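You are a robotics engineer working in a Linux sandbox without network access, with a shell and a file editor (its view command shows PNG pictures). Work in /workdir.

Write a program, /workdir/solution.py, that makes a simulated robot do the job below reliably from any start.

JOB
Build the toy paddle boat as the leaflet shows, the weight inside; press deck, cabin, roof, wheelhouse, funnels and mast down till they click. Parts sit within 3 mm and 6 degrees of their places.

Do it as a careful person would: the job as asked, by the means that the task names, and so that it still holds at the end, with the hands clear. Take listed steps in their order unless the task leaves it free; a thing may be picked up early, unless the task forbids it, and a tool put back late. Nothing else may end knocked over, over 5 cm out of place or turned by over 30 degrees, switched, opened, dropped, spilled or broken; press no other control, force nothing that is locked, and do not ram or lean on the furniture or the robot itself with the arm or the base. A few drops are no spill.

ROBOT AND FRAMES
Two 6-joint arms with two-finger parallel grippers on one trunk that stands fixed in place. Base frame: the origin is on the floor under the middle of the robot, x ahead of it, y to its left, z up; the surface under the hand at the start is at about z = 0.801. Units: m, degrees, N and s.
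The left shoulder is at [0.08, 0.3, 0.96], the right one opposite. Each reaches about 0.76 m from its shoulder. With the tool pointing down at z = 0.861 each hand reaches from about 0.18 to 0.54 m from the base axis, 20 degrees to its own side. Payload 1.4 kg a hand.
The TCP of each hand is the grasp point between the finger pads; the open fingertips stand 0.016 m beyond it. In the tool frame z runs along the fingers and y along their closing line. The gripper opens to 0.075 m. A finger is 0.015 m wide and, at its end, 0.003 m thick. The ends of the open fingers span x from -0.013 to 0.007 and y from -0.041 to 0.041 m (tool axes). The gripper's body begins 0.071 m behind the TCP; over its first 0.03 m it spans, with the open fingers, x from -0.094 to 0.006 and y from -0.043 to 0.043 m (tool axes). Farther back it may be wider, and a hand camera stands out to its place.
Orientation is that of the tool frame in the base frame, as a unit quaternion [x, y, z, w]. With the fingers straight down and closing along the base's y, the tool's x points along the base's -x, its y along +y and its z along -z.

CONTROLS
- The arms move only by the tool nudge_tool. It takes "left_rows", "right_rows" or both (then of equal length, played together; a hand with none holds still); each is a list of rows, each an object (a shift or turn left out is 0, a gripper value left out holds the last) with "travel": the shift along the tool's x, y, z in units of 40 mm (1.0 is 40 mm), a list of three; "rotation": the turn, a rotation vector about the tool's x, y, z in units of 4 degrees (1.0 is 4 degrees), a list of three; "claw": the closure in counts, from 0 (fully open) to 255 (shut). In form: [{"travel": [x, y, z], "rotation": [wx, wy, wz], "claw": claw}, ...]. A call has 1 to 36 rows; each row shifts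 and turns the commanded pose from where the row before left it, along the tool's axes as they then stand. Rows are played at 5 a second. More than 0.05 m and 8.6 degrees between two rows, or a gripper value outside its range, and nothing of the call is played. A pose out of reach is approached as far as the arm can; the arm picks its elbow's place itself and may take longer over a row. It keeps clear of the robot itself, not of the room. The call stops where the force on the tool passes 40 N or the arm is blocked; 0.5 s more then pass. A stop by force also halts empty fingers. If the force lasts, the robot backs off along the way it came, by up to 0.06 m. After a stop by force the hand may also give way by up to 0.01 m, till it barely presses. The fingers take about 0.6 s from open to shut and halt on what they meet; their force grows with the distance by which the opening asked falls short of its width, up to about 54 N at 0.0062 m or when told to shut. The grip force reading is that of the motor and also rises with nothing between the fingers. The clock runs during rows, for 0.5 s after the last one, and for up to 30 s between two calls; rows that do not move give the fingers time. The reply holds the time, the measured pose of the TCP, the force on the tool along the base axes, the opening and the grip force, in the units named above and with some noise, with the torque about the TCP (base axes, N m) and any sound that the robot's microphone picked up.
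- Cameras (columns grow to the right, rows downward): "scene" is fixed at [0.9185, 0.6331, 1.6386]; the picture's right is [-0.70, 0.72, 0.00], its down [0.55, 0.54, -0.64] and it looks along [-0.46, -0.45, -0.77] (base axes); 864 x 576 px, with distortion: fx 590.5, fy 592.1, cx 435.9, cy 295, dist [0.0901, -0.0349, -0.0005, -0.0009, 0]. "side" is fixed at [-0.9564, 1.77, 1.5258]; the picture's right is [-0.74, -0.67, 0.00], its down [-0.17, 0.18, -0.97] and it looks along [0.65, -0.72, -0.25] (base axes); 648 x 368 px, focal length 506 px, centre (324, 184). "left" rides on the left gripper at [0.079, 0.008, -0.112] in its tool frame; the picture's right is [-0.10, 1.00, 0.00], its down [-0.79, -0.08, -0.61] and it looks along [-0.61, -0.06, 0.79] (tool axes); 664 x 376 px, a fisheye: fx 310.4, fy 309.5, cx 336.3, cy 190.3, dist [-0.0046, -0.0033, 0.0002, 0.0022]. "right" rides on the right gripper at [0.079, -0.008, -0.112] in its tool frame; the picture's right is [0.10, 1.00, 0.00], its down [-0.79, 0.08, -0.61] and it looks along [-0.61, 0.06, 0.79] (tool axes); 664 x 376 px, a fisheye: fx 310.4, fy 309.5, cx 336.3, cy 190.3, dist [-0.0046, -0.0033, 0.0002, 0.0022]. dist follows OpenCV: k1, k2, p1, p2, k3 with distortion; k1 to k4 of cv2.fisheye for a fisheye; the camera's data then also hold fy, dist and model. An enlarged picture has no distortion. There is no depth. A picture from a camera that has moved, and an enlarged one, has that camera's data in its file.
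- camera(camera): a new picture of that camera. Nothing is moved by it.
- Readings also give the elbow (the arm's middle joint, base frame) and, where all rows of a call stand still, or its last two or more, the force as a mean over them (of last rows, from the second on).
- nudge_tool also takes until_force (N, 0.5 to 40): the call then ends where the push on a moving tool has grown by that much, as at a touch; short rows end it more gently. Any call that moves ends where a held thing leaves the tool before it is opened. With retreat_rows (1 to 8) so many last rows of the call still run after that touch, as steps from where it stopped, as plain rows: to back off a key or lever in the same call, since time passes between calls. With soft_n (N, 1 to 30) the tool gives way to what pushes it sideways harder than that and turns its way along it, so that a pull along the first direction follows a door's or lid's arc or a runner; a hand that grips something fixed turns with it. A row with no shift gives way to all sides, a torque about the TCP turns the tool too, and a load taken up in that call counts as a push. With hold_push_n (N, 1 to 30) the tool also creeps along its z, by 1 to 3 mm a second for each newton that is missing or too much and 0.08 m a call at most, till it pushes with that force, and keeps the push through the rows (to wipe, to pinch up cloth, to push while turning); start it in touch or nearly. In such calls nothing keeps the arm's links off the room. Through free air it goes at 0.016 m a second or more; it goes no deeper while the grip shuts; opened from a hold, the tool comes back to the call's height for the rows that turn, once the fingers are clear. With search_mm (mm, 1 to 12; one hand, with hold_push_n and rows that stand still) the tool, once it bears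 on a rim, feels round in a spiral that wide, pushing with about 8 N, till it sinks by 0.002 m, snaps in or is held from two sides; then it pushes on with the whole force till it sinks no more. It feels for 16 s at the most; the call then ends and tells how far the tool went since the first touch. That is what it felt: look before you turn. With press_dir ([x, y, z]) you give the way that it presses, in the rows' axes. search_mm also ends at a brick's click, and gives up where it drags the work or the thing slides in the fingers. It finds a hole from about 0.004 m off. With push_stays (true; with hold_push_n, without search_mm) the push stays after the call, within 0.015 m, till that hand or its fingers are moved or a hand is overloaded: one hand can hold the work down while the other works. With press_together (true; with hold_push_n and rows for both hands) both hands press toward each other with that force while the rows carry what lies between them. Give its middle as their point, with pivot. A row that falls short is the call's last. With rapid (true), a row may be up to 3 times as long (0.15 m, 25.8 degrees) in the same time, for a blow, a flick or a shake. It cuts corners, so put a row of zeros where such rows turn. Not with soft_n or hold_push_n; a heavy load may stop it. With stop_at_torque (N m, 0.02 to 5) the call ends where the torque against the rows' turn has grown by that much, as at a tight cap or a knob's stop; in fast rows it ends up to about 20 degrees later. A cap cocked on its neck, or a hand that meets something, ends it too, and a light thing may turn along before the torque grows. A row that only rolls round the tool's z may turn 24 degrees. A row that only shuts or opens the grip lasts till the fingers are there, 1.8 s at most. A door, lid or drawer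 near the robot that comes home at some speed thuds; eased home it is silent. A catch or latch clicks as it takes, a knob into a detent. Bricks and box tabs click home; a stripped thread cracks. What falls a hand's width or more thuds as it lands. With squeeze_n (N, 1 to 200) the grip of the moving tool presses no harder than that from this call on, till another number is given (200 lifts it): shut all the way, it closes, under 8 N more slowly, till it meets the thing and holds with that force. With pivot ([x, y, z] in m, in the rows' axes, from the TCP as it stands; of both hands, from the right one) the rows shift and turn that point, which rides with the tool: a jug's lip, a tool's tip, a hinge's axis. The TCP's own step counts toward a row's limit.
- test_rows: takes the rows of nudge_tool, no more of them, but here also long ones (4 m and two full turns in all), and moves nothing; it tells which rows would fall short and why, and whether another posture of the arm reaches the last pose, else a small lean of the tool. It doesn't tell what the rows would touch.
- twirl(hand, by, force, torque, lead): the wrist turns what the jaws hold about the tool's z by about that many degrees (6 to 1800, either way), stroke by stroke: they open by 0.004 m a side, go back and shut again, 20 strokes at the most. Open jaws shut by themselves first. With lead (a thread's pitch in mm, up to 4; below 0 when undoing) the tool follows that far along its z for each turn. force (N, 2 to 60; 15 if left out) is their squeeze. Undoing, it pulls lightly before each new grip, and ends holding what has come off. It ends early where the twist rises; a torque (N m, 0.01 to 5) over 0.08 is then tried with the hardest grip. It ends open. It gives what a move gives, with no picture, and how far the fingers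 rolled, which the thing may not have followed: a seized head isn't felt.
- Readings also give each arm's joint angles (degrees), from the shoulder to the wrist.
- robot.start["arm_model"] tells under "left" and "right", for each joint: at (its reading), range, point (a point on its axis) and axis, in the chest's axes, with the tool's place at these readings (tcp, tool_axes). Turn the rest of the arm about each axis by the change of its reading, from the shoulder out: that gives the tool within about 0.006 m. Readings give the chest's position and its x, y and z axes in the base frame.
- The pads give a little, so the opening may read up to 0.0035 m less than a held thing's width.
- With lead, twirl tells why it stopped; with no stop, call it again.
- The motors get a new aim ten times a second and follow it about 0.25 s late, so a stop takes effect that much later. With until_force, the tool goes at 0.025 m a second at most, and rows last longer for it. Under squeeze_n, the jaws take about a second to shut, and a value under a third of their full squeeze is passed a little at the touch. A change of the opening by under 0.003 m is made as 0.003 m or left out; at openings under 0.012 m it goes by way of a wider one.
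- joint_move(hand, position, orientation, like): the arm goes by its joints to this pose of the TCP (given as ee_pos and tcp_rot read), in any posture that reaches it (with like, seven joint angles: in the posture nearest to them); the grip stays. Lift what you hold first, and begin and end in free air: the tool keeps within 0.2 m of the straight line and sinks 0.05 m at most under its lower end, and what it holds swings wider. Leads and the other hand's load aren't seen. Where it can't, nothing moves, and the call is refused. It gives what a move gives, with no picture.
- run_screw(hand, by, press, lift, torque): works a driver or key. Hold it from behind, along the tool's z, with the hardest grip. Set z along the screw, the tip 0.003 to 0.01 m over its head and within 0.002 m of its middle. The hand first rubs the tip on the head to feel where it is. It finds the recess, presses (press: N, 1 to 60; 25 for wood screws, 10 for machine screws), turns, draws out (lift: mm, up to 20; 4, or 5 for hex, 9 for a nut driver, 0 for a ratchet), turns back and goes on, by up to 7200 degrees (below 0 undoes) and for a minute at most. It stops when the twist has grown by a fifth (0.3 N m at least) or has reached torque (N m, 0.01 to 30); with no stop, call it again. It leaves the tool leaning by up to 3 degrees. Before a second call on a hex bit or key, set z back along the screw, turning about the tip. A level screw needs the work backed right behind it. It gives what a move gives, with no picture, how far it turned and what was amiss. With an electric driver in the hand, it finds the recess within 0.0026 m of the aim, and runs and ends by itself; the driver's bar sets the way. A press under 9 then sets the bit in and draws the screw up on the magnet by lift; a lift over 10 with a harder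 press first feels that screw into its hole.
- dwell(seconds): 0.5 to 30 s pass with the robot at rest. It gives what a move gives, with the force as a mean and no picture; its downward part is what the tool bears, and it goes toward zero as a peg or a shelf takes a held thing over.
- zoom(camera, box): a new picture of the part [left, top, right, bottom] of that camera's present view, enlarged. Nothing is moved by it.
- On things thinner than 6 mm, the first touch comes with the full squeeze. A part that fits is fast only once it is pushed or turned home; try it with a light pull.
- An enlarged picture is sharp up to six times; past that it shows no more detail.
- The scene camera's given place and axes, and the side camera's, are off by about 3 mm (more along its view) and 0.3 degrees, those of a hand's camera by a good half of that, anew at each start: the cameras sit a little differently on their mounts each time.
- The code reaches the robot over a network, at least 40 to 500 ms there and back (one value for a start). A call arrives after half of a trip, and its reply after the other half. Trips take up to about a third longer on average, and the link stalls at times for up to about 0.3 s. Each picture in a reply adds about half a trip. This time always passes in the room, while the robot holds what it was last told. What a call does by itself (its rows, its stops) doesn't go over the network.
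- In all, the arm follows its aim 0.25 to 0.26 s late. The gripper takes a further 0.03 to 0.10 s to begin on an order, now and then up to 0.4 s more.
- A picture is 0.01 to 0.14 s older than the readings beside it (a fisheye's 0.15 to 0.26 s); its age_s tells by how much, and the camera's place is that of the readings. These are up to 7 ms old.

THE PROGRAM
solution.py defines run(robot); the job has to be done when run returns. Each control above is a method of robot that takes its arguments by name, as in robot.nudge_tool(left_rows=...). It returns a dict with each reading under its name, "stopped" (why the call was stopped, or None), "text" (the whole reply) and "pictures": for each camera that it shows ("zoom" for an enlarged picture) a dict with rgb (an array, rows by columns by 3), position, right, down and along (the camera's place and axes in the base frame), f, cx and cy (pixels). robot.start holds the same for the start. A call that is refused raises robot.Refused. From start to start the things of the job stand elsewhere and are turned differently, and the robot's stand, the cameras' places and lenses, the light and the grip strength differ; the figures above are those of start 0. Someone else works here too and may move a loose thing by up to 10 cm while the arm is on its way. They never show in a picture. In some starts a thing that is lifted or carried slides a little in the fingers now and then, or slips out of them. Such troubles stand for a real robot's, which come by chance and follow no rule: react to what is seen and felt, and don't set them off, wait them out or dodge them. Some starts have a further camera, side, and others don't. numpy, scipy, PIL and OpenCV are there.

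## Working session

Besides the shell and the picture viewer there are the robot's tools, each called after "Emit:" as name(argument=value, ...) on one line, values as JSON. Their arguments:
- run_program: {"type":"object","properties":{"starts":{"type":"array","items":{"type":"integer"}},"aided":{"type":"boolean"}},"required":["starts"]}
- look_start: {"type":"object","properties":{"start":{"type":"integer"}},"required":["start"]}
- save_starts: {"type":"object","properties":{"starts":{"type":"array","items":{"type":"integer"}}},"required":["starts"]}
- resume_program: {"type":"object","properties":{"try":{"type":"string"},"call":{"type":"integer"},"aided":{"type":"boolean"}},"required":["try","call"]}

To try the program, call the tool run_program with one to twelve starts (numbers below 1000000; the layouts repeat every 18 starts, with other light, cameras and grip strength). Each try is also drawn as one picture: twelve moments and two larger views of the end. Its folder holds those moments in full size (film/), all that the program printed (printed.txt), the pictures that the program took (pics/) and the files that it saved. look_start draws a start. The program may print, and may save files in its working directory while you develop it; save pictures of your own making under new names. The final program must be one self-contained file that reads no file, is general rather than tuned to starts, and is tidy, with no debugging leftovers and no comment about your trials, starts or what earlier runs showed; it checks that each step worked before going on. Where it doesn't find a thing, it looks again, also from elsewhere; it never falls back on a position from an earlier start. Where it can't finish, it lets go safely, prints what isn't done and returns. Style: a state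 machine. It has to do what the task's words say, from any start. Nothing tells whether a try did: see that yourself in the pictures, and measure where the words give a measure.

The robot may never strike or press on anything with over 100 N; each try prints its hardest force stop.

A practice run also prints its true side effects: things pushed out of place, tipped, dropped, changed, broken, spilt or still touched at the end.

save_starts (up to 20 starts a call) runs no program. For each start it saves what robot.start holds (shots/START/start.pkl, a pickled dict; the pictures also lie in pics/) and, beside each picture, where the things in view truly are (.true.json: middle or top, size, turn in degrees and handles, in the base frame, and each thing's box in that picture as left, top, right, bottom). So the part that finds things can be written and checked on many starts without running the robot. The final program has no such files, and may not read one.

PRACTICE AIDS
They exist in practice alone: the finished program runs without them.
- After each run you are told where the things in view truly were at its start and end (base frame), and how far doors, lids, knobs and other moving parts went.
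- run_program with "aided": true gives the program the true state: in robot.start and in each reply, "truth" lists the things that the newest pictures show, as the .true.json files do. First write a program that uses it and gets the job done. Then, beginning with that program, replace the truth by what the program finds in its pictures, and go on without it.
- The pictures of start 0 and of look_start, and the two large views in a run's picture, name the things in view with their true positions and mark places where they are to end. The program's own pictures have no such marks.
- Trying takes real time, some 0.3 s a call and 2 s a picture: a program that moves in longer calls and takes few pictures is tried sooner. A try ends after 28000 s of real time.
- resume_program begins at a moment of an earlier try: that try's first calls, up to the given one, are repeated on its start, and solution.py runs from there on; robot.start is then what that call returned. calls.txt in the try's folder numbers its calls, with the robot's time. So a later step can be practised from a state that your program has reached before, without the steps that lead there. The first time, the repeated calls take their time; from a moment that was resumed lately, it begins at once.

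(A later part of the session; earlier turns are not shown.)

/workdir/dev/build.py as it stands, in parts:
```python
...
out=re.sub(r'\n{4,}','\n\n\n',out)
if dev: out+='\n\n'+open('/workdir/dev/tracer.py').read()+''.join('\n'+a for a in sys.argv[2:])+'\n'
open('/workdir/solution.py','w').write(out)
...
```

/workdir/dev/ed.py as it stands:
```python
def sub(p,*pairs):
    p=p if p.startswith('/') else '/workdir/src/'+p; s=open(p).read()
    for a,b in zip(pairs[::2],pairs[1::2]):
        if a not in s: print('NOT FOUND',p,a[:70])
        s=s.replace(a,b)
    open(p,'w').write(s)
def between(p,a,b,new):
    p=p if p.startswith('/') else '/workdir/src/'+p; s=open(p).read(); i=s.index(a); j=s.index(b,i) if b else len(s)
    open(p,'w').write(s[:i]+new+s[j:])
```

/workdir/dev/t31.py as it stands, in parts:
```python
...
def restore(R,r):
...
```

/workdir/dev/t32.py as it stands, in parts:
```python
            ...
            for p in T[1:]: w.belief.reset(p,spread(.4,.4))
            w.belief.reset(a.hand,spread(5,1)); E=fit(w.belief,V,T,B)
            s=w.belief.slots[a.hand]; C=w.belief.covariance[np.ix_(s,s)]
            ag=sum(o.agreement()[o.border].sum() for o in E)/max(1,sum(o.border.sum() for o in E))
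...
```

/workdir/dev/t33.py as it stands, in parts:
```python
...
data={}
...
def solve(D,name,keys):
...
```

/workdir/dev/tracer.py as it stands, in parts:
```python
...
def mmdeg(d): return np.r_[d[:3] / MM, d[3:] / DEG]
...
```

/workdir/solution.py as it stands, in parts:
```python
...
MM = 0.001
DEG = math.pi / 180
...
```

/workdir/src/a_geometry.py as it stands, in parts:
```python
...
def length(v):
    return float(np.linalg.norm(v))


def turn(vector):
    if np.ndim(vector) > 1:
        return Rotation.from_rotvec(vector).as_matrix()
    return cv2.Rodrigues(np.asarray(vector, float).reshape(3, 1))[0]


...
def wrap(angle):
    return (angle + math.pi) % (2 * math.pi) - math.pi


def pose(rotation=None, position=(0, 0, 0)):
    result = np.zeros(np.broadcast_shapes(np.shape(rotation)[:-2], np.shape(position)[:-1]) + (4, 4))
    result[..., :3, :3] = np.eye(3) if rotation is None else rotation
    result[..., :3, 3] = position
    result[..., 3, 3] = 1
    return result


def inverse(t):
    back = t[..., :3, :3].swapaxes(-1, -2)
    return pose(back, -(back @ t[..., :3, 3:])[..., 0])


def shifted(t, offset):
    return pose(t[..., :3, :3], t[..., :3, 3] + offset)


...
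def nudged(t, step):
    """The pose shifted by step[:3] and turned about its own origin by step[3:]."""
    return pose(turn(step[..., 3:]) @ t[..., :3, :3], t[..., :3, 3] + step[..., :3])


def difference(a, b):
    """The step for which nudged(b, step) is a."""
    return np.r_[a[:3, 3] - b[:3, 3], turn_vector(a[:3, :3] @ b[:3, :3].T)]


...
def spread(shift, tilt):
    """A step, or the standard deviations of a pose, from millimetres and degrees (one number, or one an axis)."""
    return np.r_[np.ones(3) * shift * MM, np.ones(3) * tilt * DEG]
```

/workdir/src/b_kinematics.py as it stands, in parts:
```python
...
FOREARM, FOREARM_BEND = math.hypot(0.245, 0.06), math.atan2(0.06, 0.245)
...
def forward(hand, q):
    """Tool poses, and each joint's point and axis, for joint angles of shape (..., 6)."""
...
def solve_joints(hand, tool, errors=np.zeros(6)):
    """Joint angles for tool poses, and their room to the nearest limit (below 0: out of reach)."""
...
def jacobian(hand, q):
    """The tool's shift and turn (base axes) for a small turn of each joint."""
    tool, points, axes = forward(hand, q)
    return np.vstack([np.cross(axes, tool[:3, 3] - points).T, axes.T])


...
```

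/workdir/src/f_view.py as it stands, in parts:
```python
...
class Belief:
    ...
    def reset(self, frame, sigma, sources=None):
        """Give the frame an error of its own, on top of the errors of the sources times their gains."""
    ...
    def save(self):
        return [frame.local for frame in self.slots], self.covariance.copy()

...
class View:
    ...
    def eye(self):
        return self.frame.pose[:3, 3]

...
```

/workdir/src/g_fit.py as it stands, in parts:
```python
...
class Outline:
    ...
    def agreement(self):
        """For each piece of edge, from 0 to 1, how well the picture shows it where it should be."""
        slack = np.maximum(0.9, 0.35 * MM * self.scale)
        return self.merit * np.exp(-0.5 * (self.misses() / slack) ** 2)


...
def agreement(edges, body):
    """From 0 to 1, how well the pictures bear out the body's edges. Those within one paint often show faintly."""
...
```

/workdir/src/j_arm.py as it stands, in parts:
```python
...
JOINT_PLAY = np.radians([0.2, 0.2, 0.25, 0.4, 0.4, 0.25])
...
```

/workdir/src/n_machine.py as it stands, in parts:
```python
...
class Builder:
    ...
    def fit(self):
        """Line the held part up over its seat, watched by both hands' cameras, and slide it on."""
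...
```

```bash
cd /workdir/dev; cat > /tmp/e.py <<'E'
import sys; sys.path.insert(0,'/workdir/dev')
from ed import *
sub('/workdir/dev/t32.py',"            w.belief.reset(a.hand,spread(5,1)); E=fit(w.belief,V,T,B)\n","""            S=w.belief.save()
            for sg in (5,12,20):
                w.belief.restore(S); w.belief.reset(a.hand,spread(sg,1)); E=fit(w.belief,V,T,B)
                if sum(o.agreement()[o.border].sum() for o in E)/max(1,sum(o.border.sum() for o in E))>.58: break
""")
E
python /tmp/e.py; (timeout 560 python t32.py ../runs/020_start6 &  timeout 560 python t32.py ../runs/020_start9; wait)
cat > t30.py <<'E'
from t33 import *
for f,n in [('020_start6','left'),('020_start9','left'),('020_start9','right')]:
  D=data[f,n]
  for extra in [['toolT'],['toolR'],['wristT'],['links'],['gain'],['sag'],['lash'],[]]:
    x,r,c=solve(D,n,['off','base']+extra); print(f,n[0],extra,'%.2f'%c,(x[:6]/DEG).round(1),mmdeg(x[6:12]).round(1),(x[12:]/MM).round(1))
  for d,v in list(zip(D,r))[:22]: print(d['n'],(d['q']/DEG).round(0),mmdeg(v).round(1),'%.2f'%d['ag'],d['held'])
E
timeout 100 python t30.py
```

```text
../runs/020_start6 26
../runs/020_start9 52
020_start6 l ['toolT'] 2.43 [ 0.6  0.1 -0.4  9.5 -1.5  0.5] [12.8  5.3 -0.8  0.2 -0.5  0.2] [-2.9 -5.9  5.1]
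020_start6 l ['toolR'] 3.42 [ 0.4 -0.2 -1.4 10.1 -1.3  5.9] [14.1  5.7 -7.5  0.3 -0.   0.1] [-1.4  4.7 89.9]
020_start6 l ['wristT'] 3.39 [-1.6  2.3 -4.1 10.4 -0.9  3.3] [12.1 -3.  -4.8  0.2  0.  -0.4] [-11.5  25.5   4.8]
020_start6 l ['links'] 4.40 [ 0.5  0.8 -2.7 10.2 -1.   0.6] [13.8  2.3 -2.2  0.3  0.4  0.1] [-9.5  0.7 -5.9]
020_start6 l ['gain'] 4.32 [ 0.5 -0.1 -3.  10.9 -1.2  0.7] [11.2  4.9 -8.6  0.7  0.6  0.1] [ -1.  -19.2 -16.1   5.3  18.7  -4.4]
020_start6 l ['sag'] 4.85 [ 0.4  1.2 -3.8 11.6 -1.1  0.8] [ 11.4   5.7 -10.6   0.7   0.7   0.1] [  0.  -52.6  14.  -66.  -59.2  13.6]
020_start6 l ['lash'] 4.77 [ 0.4 -0.3 -3.5 11.5 -0.9  0.7] [ 11.4   4.7 -11.5   0.6   0.9   0.1] [ 0.  -0.2 -1.7  6.3 -8.2  5.9]
020_start6 l [] 4.96 [ 0.3 -0.1 -3.7 11.9 -1.1  0.8] [ 12.4   5.5 -12.5   0.5   0.5   0.1] []
5 [-47.  35.  61.  78.  29.  89.] [10.4  0.9 -0.3  0.  -0.4  0.4] 0.77 None
6 [ 16.  37.  55.  80. -18. -55.] [-2.2 -1.2  1.6 -0.3 -0.9 -0.3] 0.71 None
10 [-31.  36.  71.  76.  17.  84.] [ 2.2 -0.   0.8 -0.4 -0.3  0.2] 0.78 None
11 [-31.  20. 102.  51.  16.  91.] [ 5.2  4.1  0.6 -0.3 -0.7  0.3] 0.82 None
13 [-45.  51.  48.  65. -11. -52.] [-7.8 -2.   0.5  0.2  0.5 -0.3] 0.71 weight
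18 [-47.  37.  67.  63.  20. 113.] [10.7  2.4 -1.1  0.3 -0.3  0.5] 0.74 weight
19 [-45.  52.  45.  66. -11. -52.] [-9.6 -2.3 -0.3 -0.1  0.6 -0.2] 0.62 weight
23 [-44.  50.  54.  58. -11. -52.] [-7.   0.4  0.4  0.  -0.8 -0.2] 0.70 weight
61 [-44.  28.  96.  38.  10.  36.] [ 6.9  6.2  1.   0.  -0.5  0.3] 0.78 weight
66 [-44. -11. 114.  27.   2.  34.] [ 9.2  1.7 -1.6  0.1 -0.7  0.5] 0.75 None
77 [-44.  50.  49.  62. -10. -53.] [-6.5 -1.9 -0.6 -0.1  1.3 -0.1] 0.64 deck
93 [-41.  59.  29.  75. -14. -43.] [-16.9  -9.5   1.5   0.2   1.1  -0.8] 0.71 deck
020_start9 l ['toolT'] 1.28 [ 0.  -0.3  0.7  0.   2.1 -1.5] [-2.9  1.9 -2.9  0.4 -0.1  0. ] [-2.4 -0.3 -1. ]
020_start9 l ['toolR'] 1.05 [-0.1  0.1  0.8 -0.1  2.1 -1.4] [-1.6  3.4 -2.3  0.  -0.6 -0. ] [-5.3  9.4 -1.6]
020_start9 l ['wristT'] 1.30 [ 0.3 -0.6  0.3  0.6  1.9 -1.7] [-2.4  2.8 -4.4  0.6  0.   0.1] [ 1.3 -3.   1. ]
020_start9 l ['links'] 1.29 [ 0.1 -0.6  0.3  0.6  2.1 -1.5] [-3.4  1.3 -8.   0.4 -0.   0. ] [ 3.7  0.  -1.7]
020_start9 l ['gain'] 1.00 [-0.2  0.3  0.   0.6  2.1 -1.3] [-2.6  2.7 -3.8  0.  -0.7 -0.1] [ -7.5  11.4   4.2  -4.6 -17.   -2. ]
020_start9 l ['sag'] 1.14 [-0.  -1.4  0.4  0.6  2.2 -1.4] [-1.5  1.3 -4.2  0.1 -0.3 -0. ] [  0.   40.4   5.1  38.6 243.6  -2.7]
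020_start9 l ['lash'] 1.09 [-0.  -0.2  0.6  0.5  2.3 -1.4] [-1.1  1.2 -3.8 -0.1 -0.6 -0. ] [ 0.  -0.1  0.3  1.6 11.3 -0.7]
020_start9 l [] 1.39 [ 0.  -0.5  0.5  0.4  2.2 -1.5] [-2.2  1.4 -2.7  0.3 -0.1  0. ] []
6 [   4.   26.   80.   67.  -30. -114.] [ 1.7 -1.4  0.5  0.1  0.1 -0.2] 0.59 None
10 [-26.  39.  68.  79.  18.  66.] [-1.9  1.3  3.  -2.6 -0.4 -0.4] 0.79 None
15 [-62.  17. 110.  -0.  28.  18.] [-0.8 -2.9 -0.9  0.3 -0.3  0.6] 0.62 None
32 [-23.  40.  77.  33.   9.  18.] [ 0.8  1.  -1.5 -0.5  0.9 -1.3] 0.81 None
45 [-36.  22. 109.  48.  39. 100.] [-1.1 -0.6  0.1 -1.2  0.3 -0. ] 0.55 None
46 [-34.  21. 118.  27.  42.  72.] [-0.3 -1.3  0.1 -0.9  0.4 -0.3] 0.67 None
50 [-64.  22.  82.  41.  38.  74.] [-0.2 -2.9  0.3 -0.1  0.6  0.1] 0.77 None
57 [  2.  48.  55.  64. -17. -14.] [ 1.1 -0.9 -2.7  0.3  0.9 -0.1] 0.78 None
70 [-27.  43.  47.  61. -45. -50.] [ 0.5 -2.8 -0.1  0.7 -0.4  0.4] 0.65 None
80 [-22.  35.  67.  46. -55. -50.] [-0.7  0.6 -0.7  0.5 -0.3  0.3] 0.61 None
90 [-64.  14.  97.  15.  26.  21.] [-0.1  2.5  0.2  0.4  0.2 -0.2] 0.59 None
100 [-17.  48.  41.  73. -61. -96.] [ 2.4  3.4 -0.8  0.2 -0.2  0.6] 0.60 None
110 [-15.  -1. 106.  36. -51. -41.] [-0.   2.9  1.1  0.2 -0.4  0.5] 0.62 None
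120 [-68.  23.  93.  11.  29.  24.] [-0.4  1.2 -1.4  0.4 -0.2  0. ] 0.61 None
130 [-48.  24.  86.  10. -19. -36.] [-0.6  2.8 -0.3  0.2 -0.3  0.6] 0.65 None
020_start9 r ['toolT'] 0.55 [ 1.   0.9  0.2 -0.5 -1.9 -4.4] [ 0.5  2.6 -2.   0.1 -1.   0.3] [ 0.7 -0.3 -0.6]
020_start9 r ['toolR'] 0.58 [ 1.   0.9  0.4 -0.7 -1.9 -4.1] [ 0.3  2.6 -0.9  0.1 -1.   0.3] [-0.7 -1.3  4.7]
020_start9 r ['wristT'] 0.58 [ 0.9  0.8  0.2 -0.4 -1.8 -4.2] [ 0.2  2.4 -3.8  0.  -1.   0.2] [0.5 1.5 1.5]
020_start9 r ['links'] 0.58 [ 1.   0.9  0.  -0.3 -1.8 -4.4] [ 0.3  2.6 -4.8  0.  -1.   0.3] [ 1.  -0.5 -1.6]
020_start9 r ['gain'] 0.52 [ 1.   0.9  0.2 -0.5 -1.9 -4.3] [ 0.3  2.6 -1.8  0.1 -1.1  0.3] [-1.4  6.8  1.4 -4.9 -7.2  1.6]
020_start9 r ['sag'] 0.55 [ 1.   0.1  0.6 -0.6 -1.9 -4.4] [ 0.8  2.6 -1.9  0.1 -1.   0.3] [  0.   29.6 -14.8  73.  107.8  -4.8]
020_start9 r ['lash'] 0.56 [ 1.   0.9  0.4 -0.7 -1.8 -4.4] [ 0.5  2.6 -1.2  0.1 -1.1  0.3] [ 0.   0.4  0.2  1.   3.5 -0.2]
020_start9 r [] 0.59 [ 1.   0.9  0.3 -0.6 -1.9 -4.4] [ 0.3  2.5 -1.2  0.  -1.   0.3] []
5 [  37.   38.   53.   80.  -15. -102.] [ 0.4 -0.9  1.8  0.5  0.4 -0.1] 0.68 None
7 [  10.   19.   82.   71.  -16. -105.] [-0.4 -0.4  0.9  0.4 -0.3 -0. ] 0.73 None
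8 [ -31.   35.   57.   82.   -6. -110.] [ 0.8 -0.1  0.  -0.1 -0.4  0.4] 0.70 None
9 [  -0.   31.   76.   67.  -17. -110.] [ 0.8 -0.4  0.4  0.2 -0.3  0.1] 0.81 None
11 [  30.   44.   57.   82.   -4. -104.] [ 0.3 -0.5  0.  -0.9 -0.1 -0. ] 0.70 None
12 [39. 53. 50. 78.  2. 65.] [ 0.7 -2.2 -1.2  0.   0.2 -0.2] 0.80 None
14 [   9.   40.   68.   73.    1. -101.] [-0.  -0.3 -1.1  0.1  0.   0.2] 0.78 weight
36 [ 40.  45.  65.  51. -19. -37.] [-1.3 -0.8  1.5 -0.2  0.4 -0.1] 0.76 None
37 [ 38.  45.  71.  41. -18. -34.] [-2.9  0.5  0.7 -0.1  0.7  0.1] 0.79 None
38 [ 8. 35. 72. 65. 31. 78.] [-0.7 -0.9 -0.1 -0.4 -0.2  0.3] 0.76 deck
47 [43. 52. 63. 33. 35. 45.] [-0.6 -3.2 -3.2 -0.3  0.  -0. ] 0.74 None
49 [10. 44. 61. 72. 47. 92.] [-0.  -3.2 -0.8 -0.3  0.   0.3] 0.77 ring
60 [ 45. -14. 124.  27. -26. -52.] [-0.1 -3.9  1.6  0.1  0.1  0.1] 0.69 None
67 [-4. 37. 76. 53.  0. -2.] [ 0.2 -4.  -0.2 -0.   0.2  0.1] 0.78 None
69 [14. 41. 60. 75. 16. 73.] [ 0.4 -3.8 -0.3 -0.   0.1 -0.1] 0.69 cabin
73 [14. 40. 68. 67. 16. 73.] [ 0.7 -2.   0.6  0.1  0.  -0.2] 0.72 cabin
77 [-21.  53.  47.  66.   5.  19.] [-0.  -0.8 -0.6 -0.   0.   0.1] 0.72 None
79 [ 12.  35.  65.  67.  -2. -14.] [ 0.3  1.7 -0.2  0.2 -0.1  0.2] 0.62 roof
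87 [-26.  38.  75.  67.   1.  -5.] [-0.2 -0.2 -0.6 -0.1 -0.2  0.1] 0.71 None
89 [  7.  38.  57.  86.   2. -99.] [ 0.5  2.1  0.3 -0.5 -0.2 -0.1] 0.78 wheelho
93 [  7.  36.  68.  77.   3. -99.] [-0.2  2.5  0.1 -0.3 -0.2  0. ] 0.86 wheelho
95 [  7.  36.  59.  85.   3. -99.] [ 1.7  2.4  0.3 -0.3 -0.2 -0.2] 0.82 None
```

```bash
cd /workdir/dev; cat > t30.py <<'E'
from t33 import *
for f,n in [('020_start6','left'),('020_start6','right'),('020_start2','left'),('020_start0','left')]:
  D=data[f,n]; print(f,n)
  for d in D[:13]:
    t=d['truth']; Bt=pose(turn(Z*wrap((t['yaw']+90)*DEG*2)/2),np.array(t['centre'])); Bt[2,3]=t['foot_top_z'][0]+.008
    H=Bt@inverse(d['board'])@d['hand']; F=forward(n,d['q'])[0]
    e=mmdeg(difference(H,F)); print(d['n'],(d['q']/DEG).round(0),(F[:3,3]/MM).round(),e.round(1),'%.1f %.1f'%(length(e[:3]),length(e[3:])))
E
timeout 100 python t30.py; cat ../runs/020_start6/pics/033_zoom.json | head -c 900; sed -n 28,34p ../runs/020_start6/calls.txt | cut -c1-300
```

```text
020_start6 left
5 [-47.  35.  61.  78.  29.  89.] [398.   4. 971.] [  7.1  27.6 -13.1   5.3   6.2   1.9] 31.4 8.4
6 [ 16.  37.  55.  80. -18. -55.] [483. 402. 978.] [-20.  -11.8  -5.2  -3.1   7.3   1.2] 23.9 8.1
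10 [-31.  36.  71.  76.  17.  84.] [416.  93. 913.] [-5.9 17.5 -4.7  3.3  7.5  2. ] 19.1 8.4
11 [-31.  20. 102.  51.  16.  91.] [388. 105. 886.] [  0.2  19.7 -12.1   3.3   7.1   1.8] 23.2 8.1
13 [-45.  51.  48.  65. -11. -52.] [428. -63. 903.] [-12.2  24.9 -14.    5.7   7.8   1.1] 31.1 9.7
18 [-47.  37.  67.  63.  20. 113.] [417. -59. 938.] [ 10.1  28.2 -20.8   5.7   6.5   1.9] 36.5 8.8
19 [-45.  52.  45.  66. -11. -52.] [432. -65. 906.] [-14.1  24.9 -15.4   5.4   7.8   1.1] 32.5 9.5
23 [-44.  50.  54.  58. -11. -52.] [435. -63. 885.] [-10.5  26.2 -15.4   5.4   6.5   1.2] 32.1 8.5
61 [-44.  28.  96.  38.  10.  36.] [365.   6. 868.] [  6.7  25.9 -13.9   5.2   6.6   1.7] 30.1 8.6
66 [-44. -11. 114.  27.   2.  34.] [ 322.   21. 1035.] [ 10.5  18.9 -31.6   5.2   6.6   1.2] 38.3 8.5
77 [-44.  50.  49.  62. -10. -53.] [445. -60. 908.] [-11.   23.4 -17.3   5.1   8.6   1.2] 31.2 10.1
93 [-41.  59.  29.  75. -14. -43.] [449. -58. 924.] [-24.8  16.6 -13.7   5.3   8.7   0.5] 32.8 10.2
020_start6 right
7 [ 31.  32.  65.  84. -17. -88.] [410. -97. 970.] [-1.3  0.7 -1.1  1.3 -1.3 -2.3] 1.8 3.0
8 [-12.  18.  84.  78.   4.  76.] [ 387. -405.  977.] [-1.4 -1.3  1.4  0.5 -1.2 -2.2] 2.4 2.5
9 [  -6.   37.   75.   58.  -29. -100.] [ 529. -395.  896.] [ 4.8 -0.8 -0.2  1.4 -2.1 -1.7] 4.9 3.1
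14 [  4. -23. 147.   7.  39.   3.] [ 331. -176.  948.] [-2.6 -1.   0.2  1.6  0.8 -0.6] 2.8 1.8
17 [16. -3. 92. 69. 22. 79.] [ 373. -188. 1059.] [-5.6 -3.   0.8  0.9  0.1 -1.8] 6.4 2.0
20 [-2.  2. 89. 75. 38. 38.] [ 355. -229. 1056.] [-4.4 -1.9  0.4  0.9  0.4 -1.6] 4.8 1.9
63 [ 48.  41.  71.  60. -13. -50.] [362.  30. 880.] [-2.8 -2.1 -3.2  1.1 -0.1 -2.1] 4.7 2.4
65 [34. 45. 61. 66. 11. 51.] [451. -43. 894.] [-4.1 -3.1 -2.   0.3  0.3 -2.1] 5.5 2.1
76 [ -5.  -3. 123.  32.  55.  32.] [ 370. -201.  969.] [-5.9 -3.6  0.9  1.3  1.3 -1.5] 6.9 2.4
91 [17. -3. 92. 69. 21. 78.] [ 374. -181. 1058.] [-5.4 -4.9  0.9  1.   0.1 -1.9] 7.4 2.1
92 [ -6.  20.  86.  78.  28. 100.] [ 415. -299.  956.] [-0.7 -5.3  1.9  0.3 -0.2 -1.9] 5.7 1.9
020_start2 left
6 [ 15.   4. 106.  79. -31. -73.] [300. 315. 960.] [-5.3 10.1 -0.1  3.  -3.4  1.2] 11.4 4.7
10 [-34.  23.  76.  85.   3.  77.] [327.  77. 984.] [ -4.3 -10.3   2.4  -1.8  -5.1   2.1] 11.4 5.8
11 [-41.   7. 110.  60. -31. -41.] [226.  73. 931.] [ -9.  -10.2   2.3  -1.7  -4.4   2. ] 13.8 5.1
13 [-24.   3. 101.  80.  15.  82.] [301. 192. 979.] [-1.4 -6.4  3.9 -1.3 -5.8  2. ] 7.6 6.3
16 [  5. -16. 145.  31. -17. -32.] [285. 292. 869.] [-3.5  5.   7.8  0.9 -4.3  2.2] 9.9 4.9
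17 [  3. -11. 147.  22. -17. -30.] [298. 285. 847.] [-2.6  5.1  7.3  0.6 -4.5  2.2] 9.3 5.1
18 [-59.  46.  61.  50. -10. -17.] [ 311. -149.  894.] [-15.  -14.6   7.1  -3.5  -2.6   2.3] 22.1 5.0
24 [-58.  39.  71.  46.  -9. -17.] [ 311. -132.  901.] [-16.3 -15.4   8.3  -3.7  -2.7   2.2] 24.0 5.1
29 [-15.  22.  85.  78. -60. -92.] [373.  91. 999.] [-9.2  0.3  0.   0.8 -3.5  0.8] 9.2 3.6
39 [-35.  20.  99.  27. -53. -18.] [339. -42. 967.] [-12.2  -5.6   8.6  -1.5  -2.8   1.9] 15.9 3.6
49 [-36.  43.  63.  55. -59. -93.] [ 407. -100.  958.] [-7.4 -4.1  4.8 -0.7 -2.9  1.8] 9.8 3.5
56 [-14.  18.  89.  77. -33. -57.] [348. 168. 965.] [-5.2 -0.2  0.3  0.8 -4.2  1.2] 5.3 4.4
62 [ -26.   28.   85.   66.  -62. -112.] [380.   6. 967.] [-10.1  -2.7   1.4   0.1  -3.3   1. ] 10.5 3.4
020_start0 left
5 [ -3.  43.  49.  84. -30. -86.] [516. 233. 966.] [ 0.3 -1.2 -2.6  1.7  1.7 -2.5] 2.9 3.5
6 [ 30.  34.  65.  79. -30. -89.] [451. 472. 962.] [ 2.6 -6.2 -2.1  0.4  2.3 -2.4] 7.0 3.4
10 [  1.  54.  39.  81. -21. -35.] [530. 270. 921.] [-1.8 -1.9 -2.7  1.5  2.1 -2.7] 3.7 3.7
11 [-14.  61.  36.  76. -16. 109.] [564.  83. 901.] [-6.8 -1.  -7.9  2.2  2.4 -2.8] 10.5 4.3
12 [-15.  59.  45.  68. -16. 110.] [565.  74. 877.] [-3.7  0.8 -7.4  2.3  1.9 -2.4] 8.3 3.9
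13 [-16.  58.  46.  76. -16.  82.] [505.  82. 875.] [-2.7  1.5 -3.9  2.   2.  -2.6] 5.0 3.8
14 [-15.  59.  36.  83. -16.  81.] [515.  89. 908.] [-6.3 -0.6 -4.9  2.   2.1 -2.9] 8.0 4.1
15 [ -3.  42.  70.  59. -14. -60.] [522. 270. 879.] [ 0.4 -1.4 -2.6  1.7  2.2 -2.9] 3.0 4.0
17 [-26.  57.  39.  68.  -2.   1.] [525.  70. 900.] [-4.7  3.8 -5.   3.2  1.6 -2.2] 7.8 4.2
21 [-25.  55.  47.  60.  -1.   1.] [528.  73. 879.] [-2.4  2.6 -5.7  2.9  1.1 -2.2] 6.8 3.8
25 [22. 42. 70. 51. -4. 11.] [504. 464. 876.] [-0.8 -6.  -3.5  0.4  3.2 -2.3] 7.0 4.0
27 [-25.  56.  34.  71.  -2.   1.] [527.  74. 924.] [-6.   3.7 -4.2  3.3  1.6 -2.1] 8.2 4.2
31 [-25.  54.  45.  63.  -2.   1.] [526.  74. 894.] [-2.6  2.9 -4.1  3.3  1.6 -2.3] 5.7 4.3
{"position": [0.3125, 0.0258, 0.9523], "right": [-0.804, 0.5804, -0.13], "down": [0.2607, 0.5403, 0.8001], "along": [0.5345, 0.6094, -0.5857], "f": 1099.3, "cx": 306.8, "cy": 560.0, "age_s": 0.185}28 62.9 s nudge_tool
29 64.4 s nudge_tool
30 66.3 s nudge_tool
31 72.7 s nudge_tool
32 80.1 s nudge_tool
33 80.3 s zoom
34 80.7 s zoom
```

```bash
cd /workdir/dev; cat > t30.py <<'E'
from t33 import *
from scipy.optimize import least_squares
for f,n in [('020_start6','left'),('020_start0','left'),('018_start17','right'),('020_start2','left')]:
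  D=data[f,n]; print(f,n)
  for d in D:
    t=d['truth']; Bt=pose(turn(Z*wrap((t['yaw']+90)*DEG*2)/2),np.array(t['centre'])); Bt[2,3]=t['foot_top_z'][0]+.008
    d['H']=Bt@inverse(d['board'])@d['hand']; J=jacobian(n,d['q'])
    d['W']=np.linalg.cholesky(np.linalg.inv(d['C']+J*JOINT_PLAY**2@J.T+np.diag(spread(.7,.1)**2))).T
  def res(x):
    return np.concatenate([d['W']@difference(d['H'],shifted(forward(n,d['q']+x[:6])[0],x[6:9]+X*b)) for d,b in zip(D,x[9:])]+[x[9:]/.02])
  s=least_squares(res,np.zeros(9+len(D))); x=s.x; print(x[:6]/DEG,x[6:9]/MM,(s.fun**2).mean())
  for d,b in sorted(zip(D,x[9:]),key=lambda p:p[0]['q'][2])[:14]:
    dq=np.linalg.solve(jacobian(n,d['q']),np.r_[x[6]+b,0,0,0,0,0])
    print(d['n'],(d['q']/DEG).round(0),'%.1f'%((x[6]+b)/MM),(dq/DEG).round(1))
E
timeout 100 python t30.py
```

```text
020_start6 left
[ 0.27 -0.32  2.81  6.27 -0.96  1.4 ] [23.96 -1.31 -0.61] 0.7213920926191018
93 [-41.  59.  29.  75. -14. -43.] 9.1 [  0.7   5.6 -10.9   5.4  -0.2  -0.7]
19 [-45.  52.  45.  66. -11. -52.] 15.2 [ 1.2  4.6 -8.4  4.  -0.3 -1.2]
13 [-45.  51.  48.  65. -11. -52.] 18.3 [ 1.5  5.1 -9.4  4.5 -0.4 -1.5]
77 [-44.  50.  49.  62. -10. -53.] 20.5 [  1.6   5.6 -10.2   4.9  -0.5  -1.6]
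23 [-44.  50.  54.  58. -11. -52.] 17.3 [ 1.4  4.2 -7.6  3.7 -0.4 -1.4]
6 [ 16.  37.  55.  80. -18. -55.] 11.8 [-0.4  3.6 -6.   2.2  0.1  0.4]
5 [-47.  35.  61.  78.  29.  89.] 30.8 [ 3.   5.6 -9.   1.7 -0.3 -3.4]
18 [-47.  37.  67.  63.  20. 113.] 34.0 [ 3.2  5.9 -9.6  2.6 -0.8 -3.3]
10 [-31.  36.  71.  76.  17.  84.] 26.9 [ 1.9  5.8 -9.3  3.   0.1 -1.9]
61 [-44.  28.  96.  38.  10.  36.] 36.6 [ 3.6  5.3 -7.9  2.1 -1.1 -3.5]
11 [-31.  20. 102.  51.  16.  91.] 33.9 [ 2.8  5.8 -7.9  1.3 -0.4 -2.9]
66 [-44. -11. 114.  27.   2.  34.] 33.1 [ 4.7  5.2 -4.2 -1.2 -3.6 -3.1]
020_start0 left
[-0.69  0.28 -1.45  4.02  1.46 -2.04] [ 9.12 -0.43 -6.42] 0.1616666519762525
27 [-25.  56.  34.  71.  -2.   1.] 6.0 [ 0.3  3.3 -6.2  2.9 -0.1 -0.3]
11 [-14.  61.  36.  76. -16. 109.] 8.8 [ 0.2  4.9 -9.5  4.6 -0.  -0.3]
14 [-15.  59.  36.  83. -16.  81.] 8.7 [ 0.3  4.8 -9.2  4.5 -0.  -0.3]
99 [-22.  51.  38.  75. -28. -59.] 8.9 [ 0.4  4.4 -8.1  3.9 -0.1 -0.4]
17 [-26.  57.  39.  68.  -2.   1.] 6.6 [ 0.3  3.  -5.7  2.7 -0.1 -0.3]
10 [  1.  54.  39.  81. -21. -35.] 9.3 [-0.   4.6 -8.5  3.9  0.   0. ]
85 [-29.  46.  45.  79. -14. -55.] 8.0 [ 0.5  3.  -5.2  2.4 -0.1 -0.5]
31 [-25.  54.  45.  63.  -2.   1.] 9.1 [ 0.4  3.5 -6.4  3.  -0.1 -0.4]
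12 [-15.  59.  45.  68. -16. 110.] 9.5 [ 0.3  3.9 -7.4  3.6 -0.  -0.3]
91 [-27.  44.  45.  80. -14. -56.] 9.2 [ 0.5  3.4 -5.9  2.6 -0.1 -0.5]
75 [-28.  47.  45.  78. -14. -56.] 7.6 [ 0.4  2.8 -5.   2.3 -0.1 -0.4]
13 [-16.  58.  46.  76. -16.  82.] 10.4 [ 0.3  4.1 -7.8  3.8  0.  -0.3]
21 [-25.  55.  47.  60.  -1.   1.] 7.7 [ 0.4  2.8 -5.1  2.4 -0.1 -0.4]
103 [-22.  47.  49.  67. -29. -59.] 10.5 [ 0.5  3.8 -6.7  3.2 -0.1 -0.5]
018_start17 right
[ 0.02  0.14  0.75  1.88 -0.7  -2.33] [9.69 0.12 1.66] 0.33961014628646224
50 [  18.   57.   42.   77.    1. -103.] 8.8 [-0.3  3.8 -7.2  3.4  0.   0.3]
5 [  34.   41.   45.   84.   -4. -102.] 6.7 [-0.5  2.2 -3.8  1.5  0.1  0.5]
13 [24. 52. 45. 60. 25. 86.] 8.9 [-0.4  3.5 -6.3  3.   0.2  0.4]
122 [-32.  54.  47.  80.   1.  11.] 11.9 [ 0.7  4.  -7.4  3.4  0.  -0.7]
51 [  18.   57.   50.   70.    1. -104.] 8.3 [-0.3  2.9 -5.4  2.5  0.   0.3]
62 [32. 44. 55. 66. 10. 37.] 7.3 [-0.5  2.1 -3.6  1.6  0.1  0.5]
84 [-34.  51.  55.  72.   0. -51.] 12.2 [ 0.8  3.3 -6.   2.7 -0.  -0.8]
22 [-33.  35.  56.  85.   5.  65.] 9.3 [ 0.7  2.4 -3.9  1.4 -0.  -0.7]
143 [54. 52. 56. 42. 16. 27.] 10.2 [-0.9  2.  -3.7  1.9  0.5  0.8]
121 [-32.  51.  58.  71.   0.  10.] 12.4 [ 0.8  3.3 -5.9  2.7 -0.  -0.8]
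60 [54. 48. 63. 22. 12. 14.] 8.5 [-0.8  1.5 -2.6  1.3  0.5  0.5]
18 [-29.  30.  63.  84.   5.  91.] 9.1 [ 0.6  2.2 -3.4  1.1 -0.  -0.6]
96 [ 17.  31.  67.  79.   1. -36.] 8.0 [-0.3  2.1 -3.2  1.1  0.   0.3]
86 [27. 34. 67. 75.  1. 43.] 8.1 [-0.5  1.9 -3.1  1.1  0.   0.5]
020_start2 left
[-0.25  0.06 -0.9  -4.15  1.55  2.29] [-24.79   2.28   0.17] 0.17049588095058113
18 [-59.  46.  61.  50. -10. -17.] -25.2 [-2.5 -3.9  6.9 -3.4  1.   2.4]
49 [-36.  43.  63.  55. -59. -93.] -21.8 [-1.5 -5.9 10.2 -6.8  0.5  2.8]
125 [-48.  31.  68.  64. -41. -62.] -24.8 [-2.5 -5.1  8.  -5.   0.7  3.2]
24 [-58.  39.  71.  46.  -9. -17.] -26.6 [-2.8 -3.7  6.3 -3.   1.1  2.6]
10 [-34.  23.  76.  85.   3.  77.] -24.1 [-2.1 -4.8  6.8 -1.9 -0.1  2.1]
129 [-49.  30.  77.  55. -40. -56.] -25.0 [-2.5 -4.6  7.2 -4.6  0.8  3.1]
92 [-60.  16.  85.  45. -14. -49.] -25.7 [-3.3 -3.1  4.1 -1.7  1.9  2.8]
29 [-15.  22.  85.  78. -60. -92.] -24.4 [-1.  -5.9  8.2 -4.  -0.1  2. ]
62 [ -26.   28.   85.   66.  -62. -112.] -24.6 [-1.5 -5.9  8.8 -5.8  0.1  3.2]
56 [-14.  18.  89.  77. -33. -57.] -23.9 [-0.9 -5.4  7.1 -2.3 -0.1  1.1]
106 [-30.  15.  95.  41. -55. -24.] -26.2 [-2.  -5.5  7.4 -4.3  1.   3. ]
39 [-35.  20.  99.  27. -53. -18.] -26.0 [-2.1 -4.9  7.1 -4.5  1.2  2.9]
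13 [-24.   3. 101.  80.  15.  82.] -24.4 [-2.1 -4.7  4.9  0.3 -0.1  2.1]
6 [ 15.   4. 106.  79. -31. -73.] -23.2 [ 1.2 -4.6  5.   0.3  0.2 -1.4]
```

```bash
cd /workdir/dev; cat > t34.py <<'E'
from t33 import *
from scipy.optimize import least_squares
for (f,n),D in data.items():
  for d in D:
    t=d['truth']; Bt=pose(turn(Z*wrap((t['yaw']+90)*DEG*2)/2),np.array(t['centre'])); Bt[2,3]=t['foot_top_z'][0]+.008
    d['H']=Bt@inverse(d['board'])@d['hand']; J=d['J']=jacobian(n,d['q'])
    d['W']=np.linalg.cholesky(np.linalg.inv(d['C']+J*JOINT_PLAY**2@J.T+np.diag(spread(.7,.1)**2))).T
def lin(J,c): return np.linalg.solve(J,np.r_[c,0,0,0])
def H0(n,q,o,c,p): return shifted(forward(n,q+o)[0],c)
def Hl(n,q,o,c,p): return forward(n,q+o+lin(jacobian(n,q),c))[0]
def H1(n,q,o,c,p): dq=lin(jacobian(n,q),c); return forward(n,q+o+dq*min(1,p*.17/abs(dq).max()))[0]
def H2(n,q,o,c,p): dq=lin(jacobian(n,q),c); return forward(n,q+o+dq*min(1,p*.2/length(dq)))[0]
def H3(n,q,o,c,p): J=jacobian(n,q); return forward(n,q+o+J.T@np.linalg.solve(J@J.T+(p*.05)**2*np.eye(6),np.r_[c,0,0,0]))[0]
def H4(n,q,o,c,p): dq=lin(jacobian(n,q),c); return shifted(forward(n,q+o)[0],c*min(1,p*.1/abs(dq[1])))
def H5(n,q,o,c,p): dq=lin(jacobian(n,q),c); return shifted(forward(n,q+o)[0],c*min(1,p*.2/length(dq)))
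def H6(n,q,o,c,p):
    T=forward(n,q+o)[0]; dq=solve_joints(n,shifted(T,c))[0]-q-o; return shifted(T,c*min(1,p*.2/length(dq)))
if __name__=='__main__':
 for f,n in [('020_start6','left'),('020_start0','left'),('018_start17','right'),('020_start2','left')]:
  D=data[f,n]; print(f,n)
  for H in H0,Hl,H1,H2,H3,H4,H5,H6:
    def res(x):
        return np.concatenate([d['W']@difference(nudged(np.eye(4),x[10:])@d['H'],H(n,d['q'],x[:6],x[6:9],x[9])) for d in D]+[x[10:]/spread(1.5,.3),[x[9]-1]])
    s=least_squares(res,np.r_[np.zeros(6),.03 if '6' in f else -.02 if 'start2' in f else .012,0,0,.9,np.zeros(6)],x_scale=np.r_[np.full(9,.01),1,np.full(6,.01)]); x=s.x
    print(H.__name__,(x[:6]/DEG).round(1),(x[6:9]/MM).round(1),'p %.2f chi %.2f'%(x[9],(s.fun**2).mean()))
E
timeout 500 python t34.py
```

```text
020_start6 left
H0 [ 0.8  0.1 -4.1 12.4 -1.1  0.8] [ 17.6   2.  -26.5] p 1.00 chi 4.53
Hl [ 0.4  0.9 -4.1 12.1 -1.2  1.1] [ 34.1  12.9 -25.2] p 1.00 chi 4.28
H1 [ 0.8  0.5  0.9  7.3 -1.   0.8] [32.1  3.7 -4.5] p 0.72 chi 0.92
H2 [ 0.8  0.5  1.   7.3 -1.1  0.8] [34.6  4.5 -4.8] p 0.84 chi 0.91
H3 [ 0.2  0.6 -2.7 10.9 -1.1  1.4] [ 35.   11.3 -19.7] p 1.03 chi 4.01
H4 [ 0.3  0.5  0.9  7.4 -1.3  1.3] [37.   5.6 -4.6] p 0.94 chi 0.98
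H5 [ 0.6  0.2  1.5  7.  -1.3  1. ] [517.5  77.2 -74.2] p 0.84 chi 0.82
H6 [ 0.4  1.2 -1.6  9.1 -1.2  1.2] [26.2  6.6 -8.9] p 0.70 chi 2.97
020_start0 left
H0 [-0.7  0.3 -1.5  4.1  1.4 -2. ] [10.9  1.5 -7.5] p 1.00 chi 0.30
Hl [-0.7  0.3 -0.9  3.6  1.5 -2. ] [10.9 -1.  -4.3] p 1.00 chi 0.29
H1 [-0.6  0.3 -0.7  3.3  1.5 -2. ] [ 9.  -0.8 -2.3] p 0.68 chi 0.30
H2 [-0.6  0.3 -0.7  3.3  1.5 -2. ] [ 9.  -0.8 -2.4] p 0.71 chi 0.30
H3 [-0.6  0.3 -0.9  3.5  1.5 -2. ] [10.5 -1.  -4.3] p 0.17 chi 0.30
H4 [-0.7  0.3 -1.   3.5  1.4 -2. ] [10.6 -0.8 -3.7] p 0.75 chi 0.29
H5 [-0.7  0.3 -0.9  3.5  1.4 -2. ] [10.  -0.8 -3.1] p 0.75 chi 0.30
H6 [-0.5  0.2 -0.6  3.1  1.5 -2. ] [ 5.7 -0.5 -0.6] p 0.39 chi 0.32
018_start17 right
H0 [ 0.3  0.4 -0.2  3.2 -0.7 -2.6] [23.8 -1.5 -6.6] p 1.00 chi 0.34
Hl [-0.2  0.5 -0.3  3.1 -0.7 -2.6] [16.9 -0.6 -5.5] p 1.00 chi 0.40
H1 [-0.2  0.5 -0.3  3.2 -0.7 -2.6] [16.7 -0.5 -5.7] p 1.22 chi 0.40
H2 [-0.2  0.5 -0.3  3.1 -0.7 -2.6] [16.9 -0.6 -5.6] p 1.30 chi 0.40
H3 [-0.2  0.5 -0.3  3.1 -0.7 -2.6] [16.9 -0.6 -5.5] p 0.03 chi 0.40
H4 [ 0.2  0.4 -0.2  3.2 -0.7 -2.6] [23.4 -1.6 -6.5] p 1.67 chi 0.34
H5 [ 0.2  0.4 -0.2  3.2 -0.7 -2.6] [23.2 -1.6 -6.6] p 1.76 chi 0.34
H6 [ 0.1  0.4 -0.3  3.3 -0.7 -2.6] [22.  -1.5 -6.8] p 1.86 chi 0.35
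020_start2 left
H0 [-0.4  0.  -0.6 -4.5  1.6  2.5] [-23.8   3.1   1.3] p 1.00 chi 0.27
Hl [-0.5  0.3 -0.3 -4.7  1.6  2.5] [-17.9   1.4   3.2] p 1.00 chi 0.29
H1 [-0.4  0.3 -0.6 -4.6  1.6  2.4] [-20.6   1.8   2.8] p 0.80 chi 0.22
H2 [-0.4  0.3 -0.6 -4.6  1.6  2.4] [-20.6   1.8   2.8] p 0.91 chi 0.22
H3 [-0.4  0.3 -0.5 -4.7  1.6  2.4] [-21.7   2.9   2.7] p 0.63 chi 0.26
H4 [-0.4  0.1 -0.7 -4.5  1.6  2.4] [-24.9   3.1   1.3] p 1.10 chi 0.23
H5 [-0.4  0.1 -0.7 -4.4  1.6  2.4] [-24.3   2.7   1.1] p 1.19 chi 0.23
H6 [-0.4  0.1 -0.7 -4.4  1.6  2.4] [-24.4   2.7   1.1] p 1.08 chi 0.23
```

```bash
cd /workdir/dev; cat > /tmp/e.py <<'E'
import sys; sys.path.insert(0,'/workdir/dev')
from ed import *
sub('/workdir/dev/t33.py',"      links=","      fade=(np.eye(6)[:,:3]*(6.8/length(np.linalg.solve(jacobian(name,q),np.eye(6)[0]))-1),np.array([.01,.002,.002])),fade2=(np.eye(6)[:,:3]*(math.sin(q[2]-FOREARM_BEND)-.8),np.array([.02,.004,.004])),links=")
E
python /tmp/e.py; cat > t30.py <<'E'
from t33 import *
for extra in [[],['fade'],['fade2']]:
    S=[solve(D,n,['off','base']+extra) for (f,n),D in data.items()]
    print(extra,'chi',np.array([s[2] for s in S]).round(2),np.array([np.sqrt((s[1][:,:3]**2).sum(1).mean())/MM for s in S]).round(1))
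    if extra: print(np.array([s[0][12]/MM for s in S]).round(1))
x,r,c=solve(data['020_start6','left'],'left',['off','base','fade']); print(r[:,:3]/MM)
E
timeout 300 python t30.py
```

```text
[] chi [0.4  0.25 0.26 0.32 0.6  0.59 0.31 0.32 0.45 0.58 0.28 0.36 4.96 0.45 0.5  0.36 1.39 0.59] [2.  1.8 1.9 2.  2.8 2.8 2.  1.8 2.2 2.4 1.9 1.9 9.6 2.3 2.4 1.9 2.7 2.5]
['fade'] chi [0.37 0.24 0.25 0.3  0.56 0.58 0.3  0.3  0.41 0.57 0.27 0.33 1.13 0.39 0.49 0.34 1.31 0.56] [2.  1.8 1.8 1.8 2.8 2.7 1.8 1.8 2.  2.4 1.8 1.9 4.  2.2 2.4 1.8 2.7 2.4]
[-1.5  0.8 -0.3 -0.5 -0.8  0.4  2.   0.3 -0.5 -0.9 -1.8 -2.4 26.2 -3.9 -1.4  0.  -2.3 -1.5]
['fade2'] chi [0.37 0.25 0.23 0.29 0.55 0.57 0.3  0.28 0.43 0.53 0.26 0.33 1.54 0.42 0.49 0.35 1.29 0.57] [1.9 1.8 1.8 1.8 2.7 2.7 1.9 1.7 2.1 2.4 1.8 1.9 4.8 2.2 2.4 1.9 2.7 2.4]
[-1.9  1.  -0.7 -1.3 -2.7 -0.5  3.5 -1.2  1.9 -1.4 -3.6 -5.2 42.5 -3.6 -1.1 -1.1 -4.4 -2.6]
[[ 4.47  2.4  -0.41]
 [ 1.3   0.05  1.18]
 [ 3.53 -0.48  0.69]
 [ 2.95 -0.4   0.68]
 [-2.58  0.11 -0.63]
 [ 5.74  1.55 -1.05]
 [-3.77  0.3  -1.63]
 [-2.73  0.71 -0.55]
 [ 1.7  -0.56  0.56]
 [-2.57  0.04  1.63]
 [-1.52  0.04 -1.68]
 [-6.27 -3.47 -1.12]]
```

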